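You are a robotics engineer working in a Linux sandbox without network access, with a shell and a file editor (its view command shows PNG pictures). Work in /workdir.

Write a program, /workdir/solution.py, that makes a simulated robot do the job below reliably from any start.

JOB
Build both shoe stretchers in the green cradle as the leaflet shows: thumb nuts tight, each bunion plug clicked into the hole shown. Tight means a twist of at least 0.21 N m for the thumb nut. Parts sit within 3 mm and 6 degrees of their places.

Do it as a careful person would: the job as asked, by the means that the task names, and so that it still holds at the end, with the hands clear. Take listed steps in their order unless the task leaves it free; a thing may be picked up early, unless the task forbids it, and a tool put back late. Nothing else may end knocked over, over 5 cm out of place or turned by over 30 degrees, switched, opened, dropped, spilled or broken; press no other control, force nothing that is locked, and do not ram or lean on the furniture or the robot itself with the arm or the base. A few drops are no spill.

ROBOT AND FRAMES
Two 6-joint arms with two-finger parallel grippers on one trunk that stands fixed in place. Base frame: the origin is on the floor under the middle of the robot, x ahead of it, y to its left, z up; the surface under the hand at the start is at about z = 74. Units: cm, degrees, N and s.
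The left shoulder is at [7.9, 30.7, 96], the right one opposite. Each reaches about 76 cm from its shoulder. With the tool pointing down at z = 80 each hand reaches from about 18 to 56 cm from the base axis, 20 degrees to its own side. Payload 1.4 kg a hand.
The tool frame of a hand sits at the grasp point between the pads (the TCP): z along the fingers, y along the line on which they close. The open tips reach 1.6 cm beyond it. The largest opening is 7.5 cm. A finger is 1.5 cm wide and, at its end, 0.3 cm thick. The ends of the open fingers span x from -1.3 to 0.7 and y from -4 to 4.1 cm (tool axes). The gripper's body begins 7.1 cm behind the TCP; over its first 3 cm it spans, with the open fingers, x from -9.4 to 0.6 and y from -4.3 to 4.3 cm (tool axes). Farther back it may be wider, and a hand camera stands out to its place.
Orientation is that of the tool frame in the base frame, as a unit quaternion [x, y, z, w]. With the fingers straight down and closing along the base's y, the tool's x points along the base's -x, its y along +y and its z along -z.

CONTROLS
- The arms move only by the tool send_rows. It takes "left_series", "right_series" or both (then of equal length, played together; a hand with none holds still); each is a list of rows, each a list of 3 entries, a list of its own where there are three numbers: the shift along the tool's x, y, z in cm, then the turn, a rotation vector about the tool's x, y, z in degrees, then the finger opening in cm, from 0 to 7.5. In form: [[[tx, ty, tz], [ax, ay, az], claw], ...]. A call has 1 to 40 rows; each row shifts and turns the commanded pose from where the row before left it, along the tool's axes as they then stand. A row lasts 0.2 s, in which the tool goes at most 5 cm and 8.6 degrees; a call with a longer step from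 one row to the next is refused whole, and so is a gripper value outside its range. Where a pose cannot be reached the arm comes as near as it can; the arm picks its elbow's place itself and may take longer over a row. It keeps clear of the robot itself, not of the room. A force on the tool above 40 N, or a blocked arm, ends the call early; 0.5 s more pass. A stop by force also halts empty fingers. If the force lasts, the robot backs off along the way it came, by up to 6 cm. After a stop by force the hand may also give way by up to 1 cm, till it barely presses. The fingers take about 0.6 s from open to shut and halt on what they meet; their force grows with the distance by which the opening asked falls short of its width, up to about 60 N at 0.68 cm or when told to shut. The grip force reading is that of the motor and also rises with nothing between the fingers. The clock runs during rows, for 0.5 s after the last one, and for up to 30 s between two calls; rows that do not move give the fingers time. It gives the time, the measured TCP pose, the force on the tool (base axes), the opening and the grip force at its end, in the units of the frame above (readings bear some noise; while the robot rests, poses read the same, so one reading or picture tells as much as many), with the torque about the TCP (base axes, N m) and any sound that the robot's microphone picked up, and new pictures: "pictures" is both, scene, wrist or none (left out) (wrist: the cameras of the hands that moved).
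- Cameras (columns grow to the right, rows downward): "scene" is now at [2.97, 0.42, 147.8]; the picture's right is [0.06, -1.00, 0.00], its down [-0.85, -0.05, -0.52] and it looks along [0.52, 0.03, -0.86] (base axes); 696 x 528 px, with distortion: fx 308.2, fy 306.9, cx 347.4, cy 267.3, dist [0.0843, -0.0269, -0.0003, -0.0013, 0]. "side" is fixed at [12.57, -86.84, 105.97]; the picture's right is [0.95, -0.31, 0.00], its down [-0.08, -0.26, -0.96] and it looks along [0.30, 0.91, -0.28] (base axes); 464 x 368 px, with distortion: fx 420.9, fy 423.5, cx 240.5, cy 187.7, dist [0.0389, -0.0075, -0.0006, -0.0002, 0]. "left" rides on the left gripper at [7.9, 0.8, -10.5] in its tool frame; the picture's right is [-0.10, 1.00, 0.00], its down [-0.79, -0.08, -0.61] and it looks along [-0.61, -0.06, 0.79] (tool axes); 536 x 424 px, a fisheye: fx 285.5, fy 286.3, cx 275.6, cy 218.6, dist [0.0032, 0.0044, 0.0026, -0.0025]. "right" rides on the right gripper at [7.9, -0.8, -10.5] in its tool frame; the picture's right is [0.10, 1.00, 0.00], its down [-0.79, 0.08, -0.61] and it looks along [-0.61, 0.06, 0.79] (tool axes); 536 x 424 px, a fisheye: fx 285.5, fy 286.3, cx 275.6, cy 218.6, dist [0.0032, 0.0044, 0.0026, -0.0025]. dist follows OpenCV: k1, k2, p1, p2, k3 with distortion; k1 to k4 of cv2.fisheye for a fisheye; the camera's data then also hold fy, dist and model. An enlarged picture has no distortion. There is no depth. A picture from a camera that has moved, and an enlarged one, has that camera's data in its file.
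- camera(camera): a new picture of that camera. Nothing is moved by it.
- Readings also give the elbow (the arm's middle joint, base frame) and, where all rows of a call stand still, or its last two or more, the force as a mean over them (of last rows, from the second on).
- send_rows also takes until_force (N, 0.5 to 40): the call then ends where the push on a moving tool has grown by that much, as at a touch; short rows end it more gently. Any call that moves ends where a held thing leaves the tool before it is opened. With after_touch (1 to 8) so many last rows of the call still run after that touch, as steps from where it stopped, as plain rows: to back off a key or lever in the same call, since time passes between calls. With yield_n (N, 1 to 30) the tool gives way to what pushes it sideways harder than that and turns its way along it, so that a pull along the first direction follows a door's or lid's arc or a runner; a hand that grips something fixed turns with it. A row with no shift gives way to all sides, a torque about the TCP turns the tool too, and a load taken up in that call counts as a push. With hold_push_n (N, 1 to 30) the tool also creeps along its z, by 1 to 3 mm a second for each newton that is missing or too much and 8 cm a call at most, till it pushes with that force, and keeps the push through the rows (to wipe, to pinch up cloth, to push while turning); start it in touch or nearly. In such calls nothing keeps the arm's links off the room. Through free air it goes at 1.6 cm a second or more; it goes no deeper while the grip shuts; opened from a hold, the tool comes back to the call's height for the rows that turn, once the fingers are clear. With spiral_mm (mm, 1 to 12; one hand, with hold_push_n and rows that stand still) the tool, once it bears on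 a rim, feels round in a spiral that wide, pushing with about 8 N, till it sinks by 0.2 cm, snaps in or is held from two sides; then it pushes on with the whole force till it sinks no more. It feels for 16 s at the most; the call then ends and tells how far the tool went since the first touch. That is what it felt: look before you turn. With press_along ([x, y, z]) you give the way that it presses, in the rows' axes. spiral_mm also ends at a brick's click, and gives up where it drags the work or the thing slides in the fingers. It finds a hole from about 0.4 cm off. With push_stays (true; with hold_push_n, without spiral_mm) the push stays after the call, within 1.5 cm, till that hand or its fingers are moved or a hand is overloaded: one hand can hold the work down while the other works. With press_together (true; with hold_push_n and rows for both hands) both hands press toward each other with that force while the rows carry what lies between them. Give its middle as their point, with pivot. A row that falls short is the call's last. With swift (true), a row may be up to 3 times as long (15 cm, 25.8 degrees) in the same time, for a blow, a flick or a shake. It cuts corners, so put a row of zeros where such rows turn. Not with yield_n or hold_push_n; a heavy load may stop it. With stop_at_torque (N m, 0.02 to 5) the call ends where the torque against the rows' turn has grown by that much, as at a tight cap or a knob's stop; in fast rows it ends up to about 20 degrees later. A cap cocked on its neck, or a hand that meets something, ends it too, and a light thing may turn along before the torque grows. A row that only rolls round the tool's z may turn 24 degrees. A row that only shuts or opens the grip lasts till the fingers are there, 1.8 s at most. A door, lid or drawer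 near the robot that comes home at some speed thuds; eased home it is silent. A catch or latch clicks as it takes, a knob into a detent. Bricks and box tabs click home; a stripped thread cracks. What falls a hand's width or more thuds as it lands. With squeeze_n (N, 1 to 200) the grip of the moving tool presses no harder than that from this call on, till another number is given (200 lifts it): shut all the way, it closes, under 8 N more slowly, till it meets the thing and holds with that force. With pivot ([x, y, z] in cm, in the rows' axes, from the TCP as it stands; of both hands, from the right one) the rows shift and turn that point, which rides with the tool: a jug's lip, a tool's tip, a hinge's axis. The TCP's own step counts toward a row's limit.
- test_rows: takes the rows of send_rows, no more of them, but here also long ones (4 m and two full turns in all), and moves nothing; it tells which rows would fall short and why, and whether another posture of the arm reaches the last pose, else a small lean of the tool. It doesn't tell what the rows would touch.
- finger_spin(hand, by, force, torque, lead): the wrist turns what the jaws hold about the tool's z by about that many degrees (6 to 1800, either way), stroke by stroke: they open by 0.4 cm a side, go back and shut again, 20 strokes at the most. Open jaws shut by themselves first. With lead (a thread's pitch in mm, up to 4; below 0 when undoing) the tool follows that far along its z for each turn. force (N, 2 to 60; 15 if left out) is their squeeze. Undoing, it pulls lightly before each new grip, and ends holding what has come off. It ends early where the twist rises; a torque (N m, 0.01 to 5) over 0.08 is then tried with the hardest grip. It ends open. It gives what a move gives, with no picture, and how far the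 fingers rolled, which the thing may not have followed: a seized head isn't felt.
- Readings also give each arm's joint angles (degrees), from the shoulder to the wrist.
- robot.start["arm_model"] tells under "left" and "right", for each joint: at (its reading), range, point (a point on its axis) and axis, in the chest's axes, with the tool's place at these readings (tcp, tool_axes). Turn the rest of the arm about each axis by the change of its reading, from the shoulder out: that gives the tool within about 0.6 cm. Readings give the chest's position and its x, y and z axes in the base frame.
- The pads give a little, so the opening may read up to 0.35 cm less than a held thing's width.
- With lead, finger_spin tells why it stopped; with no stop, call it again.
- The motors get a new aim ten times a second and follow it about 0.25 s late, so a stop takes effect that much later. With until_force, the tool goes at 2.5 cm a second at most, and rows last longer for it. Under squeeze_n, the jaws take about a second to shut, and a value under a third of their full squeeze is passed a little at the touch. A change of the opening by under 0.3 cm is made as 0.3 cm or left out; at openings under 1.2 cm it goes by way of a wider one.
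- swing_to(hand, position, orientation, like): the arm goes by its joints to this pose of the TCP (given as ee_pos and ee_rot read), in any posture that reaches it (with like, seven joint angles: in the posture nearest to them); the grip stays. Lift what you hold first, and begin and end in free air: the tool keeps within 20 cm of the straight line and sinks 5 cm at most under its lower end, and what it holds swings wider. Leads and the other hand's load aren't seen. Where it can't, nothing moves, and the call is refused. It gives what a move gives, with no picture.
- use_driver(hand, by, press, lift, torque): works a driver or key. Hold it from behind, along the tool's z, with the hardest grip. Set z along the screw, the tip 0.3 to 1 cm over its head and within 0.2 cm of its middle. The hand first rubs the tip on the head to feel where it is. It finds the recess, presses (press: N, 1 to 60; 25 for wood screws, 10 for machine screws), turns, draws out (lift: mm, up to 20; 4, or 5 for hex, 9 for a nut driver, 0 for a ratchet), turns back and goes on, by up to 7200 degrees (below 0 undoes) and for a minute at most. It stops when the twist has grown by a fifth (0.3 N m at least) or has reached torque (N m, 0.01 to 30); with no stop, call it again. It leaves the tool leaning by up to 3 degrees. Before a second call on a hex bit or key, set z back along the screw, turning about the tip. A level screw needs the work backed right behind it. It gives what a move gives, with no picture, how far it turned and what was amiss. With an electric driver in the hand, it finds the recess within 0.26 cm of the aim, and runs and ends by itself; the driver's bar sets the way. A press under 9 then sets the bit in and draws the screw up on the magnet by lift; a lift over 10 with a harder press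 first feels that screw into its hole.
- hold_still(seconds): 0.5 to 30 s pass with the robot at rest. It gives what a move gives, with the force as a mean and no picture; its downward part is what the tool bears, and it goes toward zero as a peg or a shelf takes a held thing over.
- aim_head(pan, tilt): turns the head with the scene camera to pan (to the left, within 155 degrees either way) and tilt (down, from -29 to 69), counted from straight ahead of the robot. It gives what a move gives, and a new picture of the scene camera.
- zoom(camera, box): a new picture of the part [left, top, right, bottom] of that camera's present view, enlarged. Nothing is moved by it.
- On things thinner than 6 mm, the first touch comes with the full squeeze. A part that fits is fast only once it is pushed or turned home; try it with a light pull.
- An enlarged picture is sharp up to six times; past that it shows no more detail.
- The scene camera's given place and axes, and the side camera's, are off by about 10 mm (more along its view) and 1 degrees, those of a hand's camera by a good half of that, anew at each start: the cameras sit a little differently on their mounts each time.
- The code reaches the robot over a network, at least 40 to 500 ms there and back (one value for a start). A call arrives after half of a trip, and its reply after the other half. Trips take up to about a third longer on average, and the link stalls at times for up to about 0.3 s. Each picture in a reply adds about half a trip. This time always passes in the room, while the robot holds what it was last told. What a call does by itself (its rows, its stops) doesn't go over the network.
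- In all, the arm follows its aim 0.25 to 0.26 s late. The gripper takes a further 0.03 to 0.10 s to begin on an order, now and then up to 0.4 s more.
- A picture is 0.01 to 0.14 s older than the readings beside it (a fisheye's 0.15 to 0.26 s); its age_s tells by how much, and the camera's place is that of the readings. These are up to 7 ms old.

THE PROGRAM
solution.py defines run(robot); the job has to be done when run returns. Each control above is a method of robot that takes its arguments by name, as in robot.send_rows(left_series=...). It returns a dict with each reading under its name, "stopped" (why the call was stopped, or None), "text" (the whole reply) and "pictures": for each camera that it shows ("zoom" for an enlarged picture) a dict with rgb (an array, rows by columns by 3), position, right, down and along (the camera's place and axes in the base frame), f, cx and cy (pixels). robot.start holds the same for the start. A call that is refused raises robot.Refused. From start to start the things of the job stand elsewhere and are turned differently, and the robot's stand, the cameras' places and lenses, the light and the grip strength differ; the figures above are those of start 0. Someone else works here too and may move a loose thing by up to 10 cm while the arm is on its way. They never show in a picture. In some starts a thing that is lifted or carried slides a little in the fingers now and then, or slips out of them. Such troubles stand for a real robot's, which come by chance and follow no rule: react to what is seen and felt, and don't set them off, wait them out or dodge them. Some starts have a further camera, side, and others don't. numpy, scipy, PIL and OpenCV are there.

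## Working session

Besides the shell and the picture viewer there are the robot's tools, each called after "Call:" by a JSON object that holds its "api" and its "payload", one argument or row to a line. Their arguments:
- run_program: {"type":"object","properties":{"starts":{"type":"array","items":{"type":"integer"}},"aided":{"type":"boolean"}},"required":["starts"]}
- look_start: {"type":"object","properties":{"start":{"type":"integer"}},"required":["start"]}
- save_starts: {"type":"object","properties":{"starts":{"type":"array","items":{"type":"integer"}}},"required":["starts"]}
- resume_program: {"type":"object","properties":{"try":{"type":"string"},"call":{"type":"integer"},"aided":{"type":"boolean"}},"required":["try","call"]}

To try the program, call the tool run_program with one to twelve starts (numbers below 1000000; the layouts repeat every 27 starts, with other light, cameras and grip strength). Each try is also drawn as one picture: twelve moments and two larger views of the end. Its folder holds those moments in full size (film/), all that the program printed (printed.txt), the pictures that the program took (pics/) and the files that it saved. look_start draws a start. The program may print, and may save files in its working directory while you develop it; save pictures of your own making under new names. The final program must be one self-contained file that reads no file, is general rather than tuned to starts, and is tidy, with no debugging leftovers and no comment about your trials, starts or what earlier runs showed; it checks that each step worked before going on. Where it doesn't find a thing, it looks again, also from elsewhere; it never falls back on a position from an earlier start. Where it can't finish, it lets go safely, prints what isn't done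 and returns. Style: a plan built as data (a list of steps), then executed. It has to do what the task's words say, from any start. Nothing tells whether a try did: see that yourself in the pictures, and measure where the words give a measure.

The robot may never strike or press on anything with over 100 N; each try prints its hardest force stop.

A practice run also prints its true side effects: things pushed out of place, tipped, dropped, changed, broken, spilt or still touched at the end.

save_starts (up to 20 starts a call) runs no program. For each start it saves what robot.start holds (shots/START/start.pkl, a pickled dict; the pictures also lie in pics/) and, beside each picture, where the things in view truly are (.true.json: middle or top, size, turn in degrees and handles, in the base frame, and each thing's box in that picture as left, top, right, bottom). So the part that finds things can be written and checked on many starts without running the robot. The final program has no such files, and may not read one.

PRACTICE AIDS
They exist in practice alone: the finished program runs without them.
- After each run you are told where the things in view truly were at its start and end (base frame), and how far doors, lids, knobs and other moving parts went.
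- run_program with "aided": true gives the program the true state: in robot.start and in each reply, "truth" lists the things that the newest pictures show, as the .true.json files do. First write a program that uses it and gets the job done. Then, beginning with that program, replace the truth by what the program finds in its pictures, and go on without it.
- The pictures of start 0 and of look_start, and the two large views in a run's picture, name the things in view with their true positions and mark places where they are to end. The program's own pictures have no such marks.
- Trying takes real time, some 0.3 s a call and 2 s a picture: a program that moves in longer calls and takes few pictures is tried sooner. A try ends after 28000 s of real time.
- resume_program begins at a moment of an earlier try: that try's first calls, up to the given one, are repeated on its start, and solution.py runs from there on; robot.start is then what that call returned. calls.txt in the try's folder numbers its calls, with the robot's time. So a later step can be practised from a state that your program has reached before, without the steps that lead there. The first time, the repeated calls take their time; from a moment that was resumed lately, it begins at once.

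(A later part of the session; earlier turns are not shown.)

```bash
cd /workdir; cat p/40_arm.py
```

```text
# ---------------------------------------------------------------------------------- arms

JOINTS = [0, 1, 3, 4, 5, 6]
PLAY = np.array([0.22, 0.09, 0.07, 0.06, 0.09, 0.09]) * DEG      # half the backlash of each joint
FRICTION = np.array([0.27, 0.65, 0.55, 0.45, 0.4, 0.4]) * DEG    # how far each joint trails its aim
SCATTER = np.array([0.1, 0.3, 0.3, 0.17, 0.13, 0.12]) * DEG      # how far off it ends a small move
STIFFNESS = np.array([8000, 8000, 8000, 1000, 1000, 1000])       # N cm for each radian
# Spreads of the errors of an arm: its foot, joint zeros, sag, joint scales, backlash, the links,
# the camera's mount, and what is left over near one posture, at the joints and at the tool.
FLAWS = np.r_[[1.] * 3, [1. * DEG] * 3, [1.7 * DEG] * 6, [0.5 * DEG] * 6, [0.6 * DEG] * 6, [0.05 * DEG] * 6,
              [0.15 * DEG] * 15, [0.5] * 3, [0.5 * DEG] * 3, [0.07 * DEG] * 6, [0.05] * 3, [0.12 * DEG] * 3]


def hand_bodies(tool, width, grow):
    """The two fingers and the palm, as the hand's camera sees them."""
    fingers = [Body(shape, tool @ shift(0.08, side * width / 2, -0.13), grow=grow) for side, shape in FINGERS.items()]
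    return [*fingers, Body(PALM, tool, grow=grow)]


class Chain:
    """The geometry of one arm, as its motors count it."""

    def __init__(self, model, chest):
        self.q0, self.limits = np.array(model['at'])[JOINTS] * DEG, np.array(model['range'])[JOINTS] * DEG
        self.points = apply(chest, np.array(model['point'])[JOINTS])
        self.axes = unit(np.array(model['axis'])[JOINTS]) @ chest[:3, :3].T
        u, _, v = np.linalg.svd(np.array(model['tool_axes']).T)
        self.T0 = chest @ pose(u @ v, model['tcp'])
        foot, shoulder, elbow, wrist, across, roll = self.points
        crossing = roll + self.axes[5] * ((across - roll) @ self.axes[5])
        self.crossing = apply(inverse(self.T0), crossing)
        self.shoulder = np.hypot(*(shoulder - foot)[:2]), shoulder[2]
        self.links = np.linalg.norm(elbow - shoulder), np.linalg.norm(wrist - elbow)
        self.wrist = np.linalg.norm(crossing - wrist)
        self.zero, self.signs = np.zeros(6), np.ones(6)
        self.signs = np.sign(self.solve(self.forward(self.q0 + 0.01)[0]) - self.solve(self.T0))
        self.zero = self.q0 - self.solve(self.T0)

    def forward(self, q):
        """The tool's pose, its Jacobian and the frames of the links, each with its origin on its joint."""
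        T, links = np.eye(4), []
        for R, point in zip(turn(self.axes * (q - self.q0)[:, None]), self.points):
            T = T @ pose(R, point - R @ point)
            links.append(pose(T[:3, :3], apply(T, point)))
        links, T = np.array(links), T @ self.T0
        axes = (links[:, :3, :3] @ self.axes[..., None])[..., 0]
        return T, np.vstack([np.cross(axes, T[:3, 3] - links[:, :3, 3]).T, axes.T]), links

    def solve(self, T):
        """Joint angles for any array of poses; the elbow comes out straight where they are too far."""
        x, a = T[..., :3, 0], T[..., :3, 2]
        W = T[..., :3, :3] @ self.crossing + T[..., :3, 3]
        dx, dy = W[..., 0] - self.points[0, 0], W[..., 1] - self.points[0, 1]
        bearing = np.arctan2(dy, dx)
        c, s = np.cos(bearing), np.sin(bearing)
        pitch = np.arctan2(a[..., 0] * c + a[..., 1] * s, -a[..., 2])
        cp, sp = np.cos(pitch), np.sin(pitch)
        ahead = np.stack([c * cp, s * cp, sp], -1)
        roll = np.arctan2((x * np.cross(a, ahead)).sum(-1), -(x * ahead).sum(-1))
        r = np.hypot(dx, dy) - self.shoulder[0] - self.wrist * sp
        h = W[..., 2] - self.shoulder[1] + self.wrist * cp
        upper, lower = self.links
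        bend = np.arccos(np.clip((r * r + h * h - upper ** 2 - lower ** 2) / (2 * upper * lower), -1, 1))
        rise = np.arctan2(h, r) + np.arctan2(lower * np.sin(bend), upper + lower * np.cos(bend))
        side = np.arcsin(np.clip(a[..., 1] * c - a[..., 0] * s, -1, 1))
        return np.stack([-bearing, -rise, bend, rise - bend - pitch, side, roll], -1) * self.signs + self.zero

    def bent(self, q, degrees):
        """These joint angles with the hand drawn in, if need be, till the elbow is bent by so much."""
        return q + max(0, self.zero[2] + degrees * DEG - q[2]) * self.signs * (0, -0.5, 1, -0.5, 0, 0)

    def slack(self, q):
        """How well, in degrees, the joints keep from their ends and the elbow from being straight."""
        ends = np.minimum(q - self.limits[:, 0], self.limits[:, 1] - q).min(-1) / DEG
        return np.min([2 * ends + 24, 8 * ends - 14, (q[..., 2] - self.zero[2]) / DEG], 0)


class Arm:
    """One arm. It learns from pictures where its tool truly is, and leads its joints against their friction."""

    def __init__(self, robot, name):
        self.robot, self.name, self.side, self.to_bench = robot, name, 1 if name == 'left' else -1, np.eye(4)
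        self.chain = self.geometry()
        self.flaws, self.cov = np.zeros(len(FLAWS)), np.diag(FLAWS ** 2)
        self.q, self.play = self.chain.q0, np.zeros(6)
        self.bias, self.friction = np.zeros(6), FRICTION.copy()
        self.aim = self.commanded = self.held = None
        self.claw, self.snaps = 7.5, 0
        self.read(robot.start)
        self.camera = inverse(self.read_pose) @ View(robot.start['pictures'][name]).T
        self.mount, self.finger_views = np.eye(4), []

    def geometry(self):
        start = self.robot.start
        chest = pose(np.array(start['chest axes']).T, start['chest position'])
        return Chain(start['arm_model'][self.name], self.to_bench @ chest)

    def refer_to(self, to_bench):
        self.to_bench, self.aim = to_bench, None
        self.chain = self.geometry()

    def read(self, reply, path=()):
        """Takes over the readings of a reply; the path tells from which side each joint came."""
        self.reply, self.width = reply, reply[self.name + '_gripper_width']
        R = Rotation.from_quat(reply[self.name + '_ee_rot']).as_matrix()
        self.read_pose = self.to_bench @ pose(R, reply[self.name + '_ee_pos'])
        q = np.array(reply[self.name + '_joint angles'])[JOINTS] * DEG
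        T, J, _ = self.chain.forward(q)
        weights = np.r_[[0.04 * DEG / 0.015] * 3, [1.] * 3] ** 2
        q = q + np.linalg.solve(J.T @ (J * weights[:, None]) + np.eye(6), J.T @ (weights * between(T, self.read_pose)))
        steps = np.diff([self.q, *path, q], axis=0)
        if len(path):
            steps = np.vstack([steps[:-2], steps[-2:].sum(0)]) if len(path) == 1 else steps[:-1]
        for step in steps:
            self.play = np.clip(self.play - step / PLAY, -1, 1)
        moved = np.linalg.norm(q - self.q)
        keep = np.r_[np.ones(len(FLAWS) - 12), [np.exp(-moved / (3 * DEG))] * 6, [np.exp(-moved / (25 * DEG))] * 6]
        self.flaws = self.flaws * keep
        self.cov = self.cov * np.outer(keep, keep) + np.diag((1 - keep ** 2) * FLAWS ** 2)
        self.q = q

    def model(self, q, play):
        """The true pose of the tool at these motor angles, its Jacobian, and how the flaws bear on it."""
        T, J, links = self.chain.forward(q)
        T = T @ self.mount
        lever = np.cross(T[:3, 3] - 10 * T[:3, 2] - links[:, :3, 3], -Z) / 30
        tilts = [carry(L[:3, 3], T[:3, 3])[:, 3:] @ L[:3, :3] for L in links[:5]]
        effect = np.hstack([carry(links[0, :3, 3], T[:3, 3]), J, J * (lever * J[3:].T).sum(1), J * (q - self.chain.q0),
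                            J * play, *tilts, np.kron(np.eye(2), T[:3, :3]), J, np.eye(6)])
        return nudge(T, effect @ self.flaws + J @ (PLAY * play)), J, effect

    def tool(self):
        return self.model(self.q, self.play)[0]

    def tool_cov(self):
        effect = self.model(self.q, self.play)[2]
        return effect @ self.cov @ effect.T

    def learn(self, T, cov):
        """Takes in that the tool was seen at T, within cov."""
        expected, _, effect = self.model(self.q, self.play)
        prior = effect @ self.cov @ effect.T
        gain = self.cov @ effect.T @ np.linalg.inv(prior)
        self.cov = self.cov - gain @ (prior - cov) @ gain.T
        for _ in range(3):
            self.flaws = self.flaws + gain @ between(self.tool(), T)

    def rough_joints(self, tools):
        """Nearly the joint angles for an array of true tool poses."""
        foot, tip = shift(*self.chain.points[0]), self.mount @ nudge(np.eye(4), self.flaws[-18:-12])
        return self.chain.solve(foot @ inverse(nudge(foot, self.flaws[:6])) @ tools @ inverse(tip)) - self.flaws[6:12]

    def joints(self, T, play=np.zeros(6)):
        """The motor angles that bring the tool truly to T."""
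        q = self.chain.bent(self.rough_joints(T), 15)
        for _ in range(10):
            if self.chain.slack(q) < -20:
                break
            now, J, _ = self.model(q, play)
            step = np.linalg.solve(J, between(now, T))
            q = q + step * min(1, 0.2 / (np.abs(step).max() + 1e-9))
            if np.abs(step).max() < 1e-4 and self.chain.slack(q) > 0:
                return q
        raise Trouble(f'the {self.name} arm does not reach that far')

    def reaches(self, T):
        try:
            return self.chain.slack(self.joints(T)) > 4
        except Trouble:
            return False

    def towards(self, T):
        """The pose T, drawn in a little if it lies just out of reach."""
        inward = unit((self.chain.points[0] - T[:3, 3]) * (1, 1, 0))
        return next(filter(self.reaches, pose(p=np.arange(0, 1.5, 0.08)[:, None] * inward) @ T), T)

    def reset(self):
        """Sets the commanded pose afresh to where the arm stands, which takes any push off it."""
        self.aim = self.q + self.bias
        self.commanded = self.chain.forward(self.aim)[0]
        T = inverse(self.to_bench) @ self.commanded
        self.read(self.robot.swing_to(hand=self.name, position=T[:3, 3].tolist(), like=np.insert(self.aim / DEG, 2, 0).tolist(),
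                                      orientation=Rotation.from_matrix(T[:3, :3]).as_quat().tolist()))

    def send(self, aims, claw=None, path=(), **options):
        """Commands these motor angles, one for each row. Returns why the call was stopped, if it was."""
        self.claw = self.claw if claw is None else float(np.clip(claw, 0, 7.5))
        rows = []
        for aim in aims:
            first, goal = self.aim, self.chain.forward(aim)[0]
            step = between(self.commanded, goal)
            parts = int(max(np.linalg.norm(step[:3]) / 4.5, np.linalg.norm(step[3:]) / (8 * DEG))) + 1
            for k in range(1, parts + 1):
                after = goal if k == parts else self.chain.forward(first + (aim - first) * k / parts)[0]
                row = inverse(self.commanded) @ after
                slide, twist = np.round([row[:3, 3], rotvec(row[:3, :3]) / DEG], 2)     # as finely as the robot takes them
                rows.append([slide.tolist(), twist.tolist(), self.claw])
                self.commanded = self.commanded @ pose(turn(twist * DEG), slide)
            self.aim = aim
        self.aim = None
        for k in range(0, len(rows), 40):
            reply = self.robot.send_rows(**{self.name + '_series': rows[k:k + 40]}, **options)
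            self.snaps += 'snap' in reply['text']
            if reply['stopped']:
                self.read(reply)
                return reply['stopped']
        self.aim = aims[-1]
        self.read(reply, path)

    def follow(self, path, claw=None, free=True):
        """Takes the links through these joint angles, each motor leading by its friction and backlash.

        From a move through free air the arm also learns how much lead it needs.
        """
        if self.aim is None:
            self.reset()
        before, last, aims = self.q, self.q + PLAY * self.play, []
        way, aim = np.zeros(6), self.aim
        for q in path:
            moving = np.abs(q - last) > 0.04 * DEG
            way, last = np.where(moving, np.sign(q - last), way), np.where(moving, q, last)
            aim = np.where(way != 0, q + self.bias + way * (self.friction + PLAY), aim)
            aims.append(aim)
        stopped = self.send([*aims, aim], claw, path)
        if stopped:
            raise Trouble(f'the {self.name} arm stopped: {stopped}')
        if free and np.abs(self.aim - self.q - self.bias).max() > 2.4 * DEG:
            self.aim = None
        if not free or self.aim is None:
            return
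        surprise = np.clip(self.aim - self.q - self.bias - way * self.friction, -DEG, DEG) * np.abs(way)
        stuck = (self.q - before) * way < 0.03 * DEG if len(path) == 1 else np.zeros(6, bool)
        surprise = np.where(stuck, way * np.maximum(surprise * way, 0.2 * DEG), surprise)
        self.bias = np.clip(self.bias + 0.35 * surprise, -2.5 * DEG, 2.5 * DEG)
        self.friction = np.clip(self.friction + 0.25 * surprise * way, 0.5 * FRICTION, 2 * FRICTION)

    def line(self, A, B, step=1.5):
        """Joint angles along the straight way from one tool pose to another."""
        twist = between(A, B)
        count = int(max(np.linalg.norm(twist[:3]) / step, np.linalg.norm(twist[3:]) / (6 * DEG))) + 1
        return [self.joints(nudge(A, twist * k / count)) for k in range(1, count + 1)]

    def move(self, T, claw=None, step=1.5, free=True):
        self.follow(self.line(self.tool(), T, step), claw, free)

    def settle(self, T, seats, height):
        """Holds the hand so far over T that sinking brings the seats, points in the tool frame, exactly there.

        Each joint that moves adds its own scatter, so only those are moved that are worth it. The joints
        of the wrist stick on small steps, so they take a run-up, from the side that lifts the seats.
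        """
        subsets = [np.flatnonzero([k >> j & 1 for j in range(6)]) for k in range(1, 64)]
        for tried in range(10):
            now, J, _ = self.model(self.q, self.play)
            maps = [carry(now[:3, 3], seat)[:3] for seat in apply(now, seats)]
            rise = np.mean(maps, 0)[2]
            landed = np.eye(6) - np.outer(J[:, 1], rise) / (rise @ J[:, 1])
            W = np.vstack([*[m[:2] @ landed / (0.055 * len(maps) ** 0.5) for m in maps],
                           landed[3:] / ([[1.6], [1.6], [1 + 5 * T[2, 2] ** 2]] * np.array(DEG)), rise / 0.4])
            miss, A = W @ between(now, T), W @ J
            miss[-1] += height / 0.4
            if miss @ miss < 1.2 + 0.15 * tried:
                return
            noise, options = (A ** 2).sum(0) * SCATTER ** 2, []
            for some in subsets:
                step = np.zeros(6)
                step[some] = np.linalg.solve(A[:, some].T @ A[:, some] + np.eye(len(some)) / (4 * DEG) ** 2, A[:, some].T @ miss)
                step[np.abs(step) < 0.045 * DEG] = 0
                if step.any():
                    options.append((((miss - A @ step) ** 2).sum() + 0.6 * noise[step != 0].sum(), step))
            if options:
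                step = min(options, key=lambda option: option[0])[1]
                goal = self.q + PLAY * self.play + step
                run_up = np.where((step != 0) & (np.arange(6) > 2), np.sign(rise @ J) * 2.2 * DEG, 0)
                self.follow([goal + run_up] * 2 * int(run_up.any()) + [goal])

    def sink(self, depth, point):
        """Lowers a point of the tool frame by turning the shoulder alone, so that no other joint adds its scatter."""
        now, J, _ = self.model(self.q, self.play)
        rate = carry(now[:3, 3], apply(now, point))[2] @ J[:, 1]
        steps = np.linspace(0, -depth / rate, int(depth / 0.2) + 2)[1:]
        self.follow([self.q + PLAY * self.play + step * np.eye(6)[1] for step in steps], free=False)

    def push(self, force, point):
        """Bears straight down for a moment at a point of the tool frame.

        Each motor leads by just the torque that this takes, so that the hand neither slides nor turns.
        """
        if self.aim is None:
            self.reset()
        now, J, _ = self.model(self.q, self.play)
        lead = -force * carry(now[:3, 3], apply(now, point))[2] @ J / STIFFNESS
        return self.send([self.aim + share * lead for share in (0.15, 0.3, 0.5, 0.7, 0.85, 1, 1, 1, 0.7, 0.4, 0.15, 0, 0)])

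    def bear(self, force):
        """Bears down by the robot's own force control, which pushes harder than the motors' lead but less straight."""
        if self.aim is None:
            self.reset()
        self.send([self.aim] * 15, hold_push_n=force, press_along=(-self.tool()[2, :3]).tolist())
        self.aim = None

    def grip(self, claw, squeeze=None, wait=1):
        """Opens or shuts the fingers while the arm stays where it is."""
        if self.aim is None:
            self.reset()
        self.send([self.aim] * wait, claw, **({'squeeze_n': squeeze} if squeeze else {}))

    def picture(self, box=None):
        """A view from the hand's camera, posed by the arm's model."""
        if box:
            return self.pose_view(View(self.robot.zoom(camera=self.name, box=box)['pictures']['zoom'], scale=0.5))
        return self.pose_view(View(self.robot.camera(camera=self.name)['pictures'][self.name]))

    def pose_view(self, view):
        tool = self.tool()
        view.T, view.hand = tool @ inverse(self.mount) @ self.camera, hand_bodies(tool, self.width, 0.12)
        return view

    def find_mount(self, view):
        """Works out how the camera sits on the hand, from the fingers in a view just taken and in earlier ones."""
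        def fit(depth):
            eye, matches = Body(None, self.camera @ shift(0, 0, depth), doubt(0.4, 0.4, 0.5, 0.5)), []
            for seen, width in 2 * self.finger_views:
                *fingers, palm = hand_bodies(np.eye(4), width, -0.02)
                seen.T, seen.hand = eye.T, []
                align([seen], fingers, [palm], eye)
                eye.cov = eye.cov + doubt(0.05, 0.05, 0.08, 0.08)
                matches += [finger.match for finger in fingers]
            return np.mean(matches), eye.T

        self.finger_views.append((copy(view), self.width))
        self.mount = self.camera @ inverse(max(map(fit, range(-3, 4)), key=lambda found: found[0])[1])
        self.pose_view(view)
```

```bash
cd /workdir; cat p/60_scene.py
```

```text
# ---------------------------------------------------------------------------------- the scene

TABLE_TOP = 74.                                         # in the robot's base frame
WORK_AREA = (-22.5, 34., -58., 48.)                     # where loose parts can lie
NEIGHBOURS = [((9.5, 60, -90, -50), 1.5), ((8, 60, -90, -75), 14.)]     # the things of the job next door
PLATFORM = ((-20, 16.8, -42, 42), 90.5)                 # under the shoulders, in the robot's base frame
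GOOD_MATCH = 0.42
RESTING, SEATED = doubt(0.03, 0, 0, 0.3), doubt(0.08, 0, 0, 0.8)     # how far a part may creep, and sit from its place


class Part(Body):
    """A part that has been seen. It is loose, or held, or seated at its home, which is its place in the job."""

    def __init__(self, kind, T, cov):
        super().__init__(kind.shape, T, cov)
        self.kind, self.tried = kind, []
        self.home = self.grip = self.grasp = self.in_hand = self.origin = None

    @property
    def seated(self):
        return self.home is not None

    @property
    def middle(self):
        return apply(self.T, self.shape.middle)

    @property
    def anchor(self):
        return apply(self.T, self.kind.anchor)

    def fade(self, keep=0.75):
        """Lets earlier pictures count for less before a new one is taken in. A seated part is drawn to its home."""
        if self.seated:
            back = between(self.T, self.kind.nearest(self.home, self.T)) * (1, 1, 0, 0, 0, 1)
            self.T, self.cov = nudge(self.T, (1 - keep) * back), keep ** 2 * self.cov + (1 - keep ** 2) * SEATED
        else:
            self.cov = self.cov + RESTING

    def repeats(self, other, view):
        """Whether this part overlaps another, or is that one taken to be at another distance from the camera."""
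        eye = view.T[:3, 3]
        if self.kind.colour == other.kind.colour and np.linalg.norm(np.cross(other.anchor - eye, unit(self.anchor - eye))) < 1.1:
            return True
        return (other.shape.distance(apply(inverse(other.T) @ self.T, self.kind.hull)) < 0).mean() > 0.08

    def take_up(self, tool, grip):
        """Notes how the part comes to sit in the hand, whose pads centre and square it as they shut."""
        T = self.kind.nearest(inverse(tool) @ self.T, inverse(grip.tool))
        R = pointing(T[:3, :3] @ grip.tool[:3, 1], Y) @ T[:3, :3]
        self.grip, self.origin = grip, tool @ T
        self.grasp = self.in_hand = pose(R, apply(T, grip.middle) * (1, 0, 1) - R @ grip.middle)

    def play(self, tool, slide, twist):
        """The covariance of the held part's pose, if it can slide and twist so much between the pads."""
        A = carry(apply(self.T, self.grip.middle), self.T[:3, 3]) @ np.kron(np.eye(2), tool[:3, :3])
        return A @ np.diag(np.r_[slide, 0.05, slide, twist * DEG * np.array([0.6, 1, 0.6])] ** 2) @ A.T


def rectangle(x0, x1, y0, y1, z):
    return np.array([(x0, y0, z), (x1, y0, z), (x1, y1, z), (x0, y1, z)], float)


class Relief:
    """The height of whatever stands at each place, in several maps that are grown by a margin."""
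    MARGINS = (0., 0.12, 0.27, 0.45, 0.7, 1., 1.4)
    ORIGIN, SCALE = np.array([-62., -95.]), 10

    def __init__(self, pieces, layers=len(MARGINS)):
        self.maps = np.full((layers, 1250, 1750), TABLE, np.float32)
        for piece in sorted(pieces, key=lambda piece: piece[:, 2].max()):
            rim = cv2.convexHull(np.round(self.cell(piece)[:, ::-1] * 8).astype(np.int32))
            for margin, layer in zip(self.MARGINS, self.maps):
                cv2.fillConvexPoly(layer, rim, float(piece[:, 2].max()), shift=3)
                if margin:
                    cv2.polylines(layer, [rim], True, float(piece[:, 2].max()), int(round(2 * margin * self.SCALE)), shift=3)

    def cell(self, points):
        return (points[..., :2] - self.ORIGIN) * self.SCALE

    def height(self, points, layer=0):
        cell = np.clip(self.cell(points) + 0.5, 0, np.array(self.maps.shape[1:]) - 1).astype(int)
        return self.maps[layer, cell[..., 0], cell[..., 1]]

    def crowding(self, tools, opening, side):
        """A cost for how close a hand comes to things at each of these poses; infinite where it touches."""
        if len(tools) > 1500:
            halves = [np.array_split(np.broadcast_to(a, (len(tools), *np.shape(a)[1:])), 2) for a in (tools, opening, side)]
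            return np.concatenate([self.crowding(*half) for half in zip(*halves)])
        points = hand(opening, side).astype(np.float32) @ np.swapaxes(tools[:, :3, :3], 1, 2).astype(np.float32)
        points += tools[:, None, :3, 3]
        layer, above = np.array([3, 4, 6])[HAND_GRAIN], np.array([0.08, 0.3, 0.5])[HAND_GRAIN]
        cost, near = np.zeros(len(tools)), np.arange(len(tools))
        for less, price in enumerate((0.7, 3.2, 9, np.inf)):
            close = (points[..., 2] < self.height(points, layer - less) + above * (2.2 - 0.6 * less)).any(1)
            points, near = points[close], near[close]
            cost[near] = price
        return cost


def pieces_of(body):
    return [apply(body.T, piece) for piece in body.shape.pieces]


def board_tones(view):
    """The picture's tones, less those of the bare board in it."""
    if not hasattr(view, 'tones'):
        spots = np.array([(x, side * y, 0.) for x in range(-16, 17, 2) for y in range(14, 38, 2) for side in (1, -1)])
        spots = spots[view.inside(view.project(spots))]
        spots = spots[view.clear(spots, [])]
        view.tones = tones(view.rgb)
        view.tones -= np.median(sample(view.tones, view.project(spots)[None])[0], 0) if len(spots) > 8 else (0.15, 0.32, 5.)
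    return view.tones


def coloured(view, colour):
    """Where in the picture a thing of this colour may be."""
    red, yellow, light = np.moveaxis(board_tones(view), 2, 0)
    if colour == 'beech':
        edges = np.hypot(cv2.Sobel(light, -1, 1, 0), cv2.Sobel(light, -1, 0, 1)) > 0.3
        wood = (np.abs(red - 0.04) < 0.13) & (np.abs(yellow) < 0.22)
        size = max(3, int(3 * view.focal[0] / view.T[2, 3]))
        return cv2.blur((edges & wood).astype(np.float32), (size, size)) * cv2.blur(wood.astype(np.float32), (5, 5)) > 0.02
    return {'blue': (red < -0.4) & (yellow < -0.55), 'black': (light < -0.7) & (yellow < -0.12) & (np.abs(red + 0.14) < 0.2),
            'brass': (yellow > 0.25) & (red < 0.3), 'cedar': (red > 0.24) & (yellow < 0.4), 'paper': light > -0.3}[colour]


def edge_maps(view, materials, size, known):
    """For each material and each of twelve directions: how well an edge within size pixels suits.

    The edges of the known parts do not count.
    """
    F = board_tones(view)
    gain = np.full(F.shape, 0.4, np.float32)
    for line in map(view.outline, known):
        u, v = np.round(line.pixels[view.clear(line.points, known)]).astype(int).T
        gain[v, u] = 0
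    gain = cv2.erode(gain, np.ones((5, 5)))
    dx, dy = cv2.Sobel(F, -1, 1, 0) * gain, cv2.Sobel(F, -1, 0, 1) * gain
    maps = []
    for material in materials:
        weights = np.array(CONTRAST[material], np.float32)
        gx, gy = -dx @ weights[:3], -dy @ weights[:3]
        for a in np.arange(12) * np.pi / 6:
            c, s = np.float32(np.cos(a)), np.float32(np.sin(a))
            suit = c * gx + s * gy - 0.7 * np.abs(c * gy - s * gx)
            suit += weights[3] * (np.abs(c * dx[..., 2] + s * dy[..., 2]) - 0.7 * np.abs(c * dy[..., 2] - s * dx[..., 2]))
            maps.append(cv2.blur(cv2.dilate(np.clip(suit - 0.05, 0, 0.5), np.ones((size, size))), (size, size)))
    return np.reshape(maps, (len(materials), 12, *F.shape[:2]))


def likely_poses(view, shape, anchor, rotations, seeds, spacing, count, known=()):
    """Of all these rotations with the anchor at any of the seeds, the few whose outline suits the picture best."""
    materials = sorted({*shape.material, 'crease'})
    size = int(1.5 * spacing * view.focal[0] / np.linalg.norm(seeds.mean(0) - view.T[:3, 3])) | 1
    maps, found = edge_maps(view, materials, size, known), []
    tiles = np.unique(np.floor(seeds[:, :2] / 14), axis=0, return_inverse=True)[1].ravel()
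    for tile in range(tiles.max() + 1):
        here = seeds[tiles == tile]
        middle = here[np.argmin(np.linalg.norm(here - here.mean(0), axis=1))]
        for R in rotations:
            line = view.outline(Body(shape, pose(R, middle - R @ anchor)))
            if len(line.points) < 8:
                continue
            points, _, normals, kinds = [column[::len(line.points) // 90 + 1] for column in line]
            pixels = view.project(points - middle + here[:, None])
            inside = view.inside(pixels)
            u, v = np.moveaxis(np.where(inside[..., None], pixels + 0.5, 0).astype(int), 2, 0)
            way = np.round(np.arctan2(normals[:, 1], normals[:, 0]) * 6 / np.pi).astype(int) % 12
            scores = (maps[np.searchsorted(materials, kinds), way, v, u] * inside).mean(1)
            found += [(scores[k], pose(R, here[k] - R @ anchor)) for k in np.argsort(-scores)[:4]]
    chosen = []
    for _, T in sorted(found, key=lambda item: -item[0]):
        gaps = [(np.linalg.norm(apply(T, anchor) - apply(U, anchor)), np.linalg.norm(T[:3, :3] - U[:3, :3])) for U in chosen]
        near = [turned for gap, turned in gaps if gap < 1.6]
        if len(near) < 3 and all(turned > 0.8 for turned in near):
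            chosen.append(T)
            if len(chosen) == count:
                break
    return chosen


def silhouette_test(view, middle):
    """Learns the colours of a round part and its surroundings. Gives a test of how much of it a body covers."""
    patch = np.stack(np.meshgrid(*[np.linspace(-2.3, 2.3, 47)] * 2), -1)
    centre, scale = view.project(middle), view.focal[0] / np.linalg.norm(middle - view.T[:3, 3])
    F, r = tones(sample(view.rgb, centre + patch * scale)) * (1, 1, 0.45), np.linalg.norm(patch, axis=-1)
    own, other = [np.sort(np.linalg.norm(F[:, :, None] - F[where][::3], axis=-1), -1)[..., :4].mean(-1)
                  for where in (r < 0.55, r > 2.)]
    likeness = np.clip(2 * (other - own) / (other + own + 0.02), -1, 1)

    def cover(body):
        mask = np.zeros((188, 188), np.uint8)
        for piece in pieces_of(body):
            corners = (view.project(piece) - centre) / scale * 40 + 93.5
            cv2.fillConvexPoly(mask, cv2.convexHull(np.round(corners * 8).astype(np.int32)), 255, shift=3)
        return (cv2.resize(mask, (47, 47), interpolation=cv2.INTER_AREA) * likeness).sum() / 25500
    return cover


class Scene:
    """What is known of the bench and of the parts on it."""

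    def __init__(self, to_bench):
        self.bench, self.leaflet, self.parts, self.mistakes = Body(BENCH, np.eye(4)), None, [], []
        self.level()
        self.fixed = pieces_of(self.bench) + [rectangle(*box, top) for box, top in NEIGHBOURS]
        self.fixed.append(apply(to_bench, rectangle(*PLATFORM[0], PLATFORM[1])))

    def bodies(self):
        return [self.bench, *self.parts]

    def level(self):
        """Works out the ground that loose parts can lie on: the bench and what is seated on it."""
        firm = [self.bench, *[part for part in self.parts if part.seated]]
        self.ground = Relief([piece for body in firm for piece in pieces_of(body)], 1)

    def relief(self, without=None):
        sheet = [apply(self.leaflet.T, rectangle(x, x + 1, -21.2, 21.2, 0.4)) for x in range(30)] if self.leaflet else []
        return Relief(self.fixed + sheet + [piece for part in self.parts if part is not without for piece in pieces_of(part)])

    def find_leaflet(self, view):
        seeds = np.array([(x, y, TABLE) for x in np.arange(18, 34, 1.) for y in np.arange(-22, 22, 1.)])
        rotations = turn(np.arange(-16, 17, 2)[:, None] * DEG * Z) @ turn(-63.5 * DEG * Y)
        sheets = [Body(LEAFLET, T, doubt(0.6, 0.1, 0.7, 2)) for T in likely_poses(view, LEAFLET, np.zeros(3), rotations, seeds, 1., 4)]
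        for sheet in sheets:
            align([view], [sheet])
        self.leaflet = max(sheets, key=lambda sheet: sheet.match)

    def others(self, part):
        return [body for body in (*self.bodies(), self.leaflet) if body is not part]

    def lay(self, part, views):
        """Sets a part flat on the ground if the pictures bear that out, which makes its pose surer."""
        kind, R = part.kind, part.T[:3, :3]
        if kind.round:
            return self.orient(part, views)
        up = max((rest[2] for rest in kind.rests), key=lambda up: up @ R[2])
        flat = pointing(R @ up) @ R
        floor = self.ground.height(part.middle)
        trial = Part(kind, pose(flat, part.middle - flat @ kind.shape.middle), doubt(0.1, 0.01, 0.2, 4))
        trial.T[2, 3] = floor + kind.height(flat)
        corners = apply(trial.T, kind.hull)
        if (R @ up)[2] > np.cos(25 * DEG) and (corners[:, 2] - self.ground.height(corners)).min() > -0.3:
            align(views, [trial], self.others(part))
            if trial.match > part.match - 0.025:
                part.T, part.cov, part.match = trial.T, trial.cov, trial.match

    def orient(self, part, views):
        """Works out which way a round part points, trying how it can rest on the ground or lean on something.

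        Returns by how much the answer beats the best one that differs from it.
        """
        kind, middle, others = part.kind, part.anchor, self.others(part)
        ring = middle + rectangle(-0.7, 0.7, -0.7, 0.7, 0.2)
        views = [view for view in views if view.inside(view.project(ring)).all() and view.clear(ring, others[1:]).all()]
        views = sorted(views, key=lambda view: -np.linalg.norm(middle - view.T[:3, 3]) / view.focal[0])[-4:]
        tests, ranked = [silhouette_test(view, middle) for view in views], []

        def gap(T):
            corners = apply(T, kind.shape.corners)
            return (corners[:, 2] - self.ground.height(corners)).min()

        def fit(trial):
            scores = []
            for view, cover in zip(views, tests):
                trial.cov = trial.cov + doubt(0.13, 0, 0, 0)
                align([view], [trial], others)
                scores.append((trial.match, cover(trial)))
            trial.match, covered = np.mean(scores, 0)
            return trial.match + 0.4 * covered - np.clip(0.6 * abs(gap(trial.T)) - 0.1, 0, 0.25)

        leaning = [pointing(np.array(up)) for up in tilts(20, 55, 90, 125, 160)]
        for k, rest in enumerate(kind.rests + leaning if views else []):
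            resting, trials = k < len(kind.rests), []
            for R in spins(360 if abs(rest[2, 2]) > 0.999 else 30) @ rest:
                T = pose(R, middle - R @ kind.anchor)
                if not resting:
                    trials.append(Part(kind, T, doubt(0.2, 0.2, 12, 12)))
                elif abs(gap(T)) < 0.6:
                    trials.append(Part(kind, shift(0, 0, -gap(T)) @ T, doubt(0.2, 0.02, 1, 15)))
            trials.sort(key=lambda trial: -sum(cover(trial) for cover in tests))
            ranked += [(fit(trial) + 0.1 * resting + 0.04 * (k == 0), trial) for trial in trials[:12 if resting else 2]]
        if not ranked:
            return 0
        score, best = max(ranked, key=lambda item: item[0])
        part.T, part.cov, part.match, part.shown = best.T, best.cov, best.match, best.shown
        return score - max([other for other, trial in ranked if trial.T[:3, 2] @ best.T[:3, 2] < 0.9], default=0)

    def candidates(self, kind, view, views, unusual):
        """Parts of this kind that show in the view and are not known yet, each fitted to all the views."""
        mask, spacing = coloured(view, kind.colour), 0.35 if kind.round else 0.7
        x0, x1, y0, y1 = WORK_AREA
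        grid = np.stack(np.meshgrid(np.arange(x0, x1, spacing), np.arange(y0, y1, spacing), 0.), -1).reshape(-1, 3)
        rests = kind.rests if kind.round else kind.rests[1:] if unusual else kind.rests[:1]
        hiders = [Body(b.shape, b.T, grow=0.25) for b in self.parts + [self.leaflet] if b]
        anchor_height = np.mean([kind.height(R) + R[2] @ kind.anchor for R in rests])
        seeds = grid + (self.ground.height(grid) + anchor_height)[:, None] * Z
        pixels = view.project(seeds)
        inside = view.inside(pixels)
        seeds, (u, v) = seeds[inside], np.round(pixels[inside]).astype(int).T
        seeds = seeds[cv2.erode(mask.astype(np.uint8), np.ones((3, 3)))[v, u] > 0]
        seeds = seeds[view.clear(seeds, hiders)]
        if len(seeds) < 3:
            return []
        yaws = spins(30 if kind.round else 5 if kind is SPINDLE else 10)
        rotations = [yaw @ R for R in rests for yaw in (yaws[:1] if kind.round and abs(R[2, 2]) > 0.99 else yaws)]
        found = []
        for T in likely_poses(view, kind.shape, kind.anchor, rotations, seeds, spacing, 12 if kind.round else 6, self.parts):
            part = Part(kind, T, doubt(0.3, 0.3, 14, 14) if kind.round else doubt(0.5, 0.25, 3, 4))
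            prior = part.cov
            align([view], [part], self.bodies())
            if part.match > 0.7 * GOOD_MATCH:
                part.cov = prior
                align(views, [part], self.bodies())
                found.append(part)
        return [part for part in found if part.shown > kind.least_shown and part.match > self.match_needed(part)]

    def match_needed(self, part):
        """The match it takes to believe in a new part; more where one like it has turned out not to be."""
        alike = [other for other in self.mistakes if other.kind is part.kind and np.linalg.norm(other.anchor - part.anchor) < 1]
        return (GOOD_MATCH if part.kind is SPINDLE else 0.55) + 0.07 * len(alike)

    def strike_out(self, part):
        self.parts.remove(part)
        self.mistakes.append(part)

    def forget(self, views):
        """Strikes out the loose parts that are no longer where they were, and returns them."""
        gone = []
        for part in [part for part in self.parts if not part.seated]:
            trial = Part(part.kind, part.T, doubt(0.15, 0.1, 1, 1))
            align(views, [trial], self.others(part))
            if trial.shown > part.kind.least_shown and trial.match < 0.8 * GOOD_MATCH:
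                gone.append(part)
                self.strike_out(part)
        return gone

    def find(self, wanted, views, unusual=False, fresh=None):
        """Adds parts that the fresh views show, till there are as many of each kind as wanted says."""
        def lacks(kind):
            return sum(part.kind is kind for part in self.parts) < wanted[kind]

        for view in fresh or views:
            for colour in ('cedar', 'blue', 'brass', 'black', 'beech'):
                found = [part for kind in wanted if kind.colour == colour and lacks(kind) and not (unusual and kind.round)
                         for part in self.candidates(kind, view, views, unusual)]
                for part in sorted(found, key=lambda part: -part.match - 0.02 * part.shape.radius):
                    if lacks(part.kind) and not any(part.repeats(other, view) for other in self.parts):
                        self.lay(part, views)
                        self.parts.append(part)
        return [kind for kind in wanted if lacks(kind)]
```

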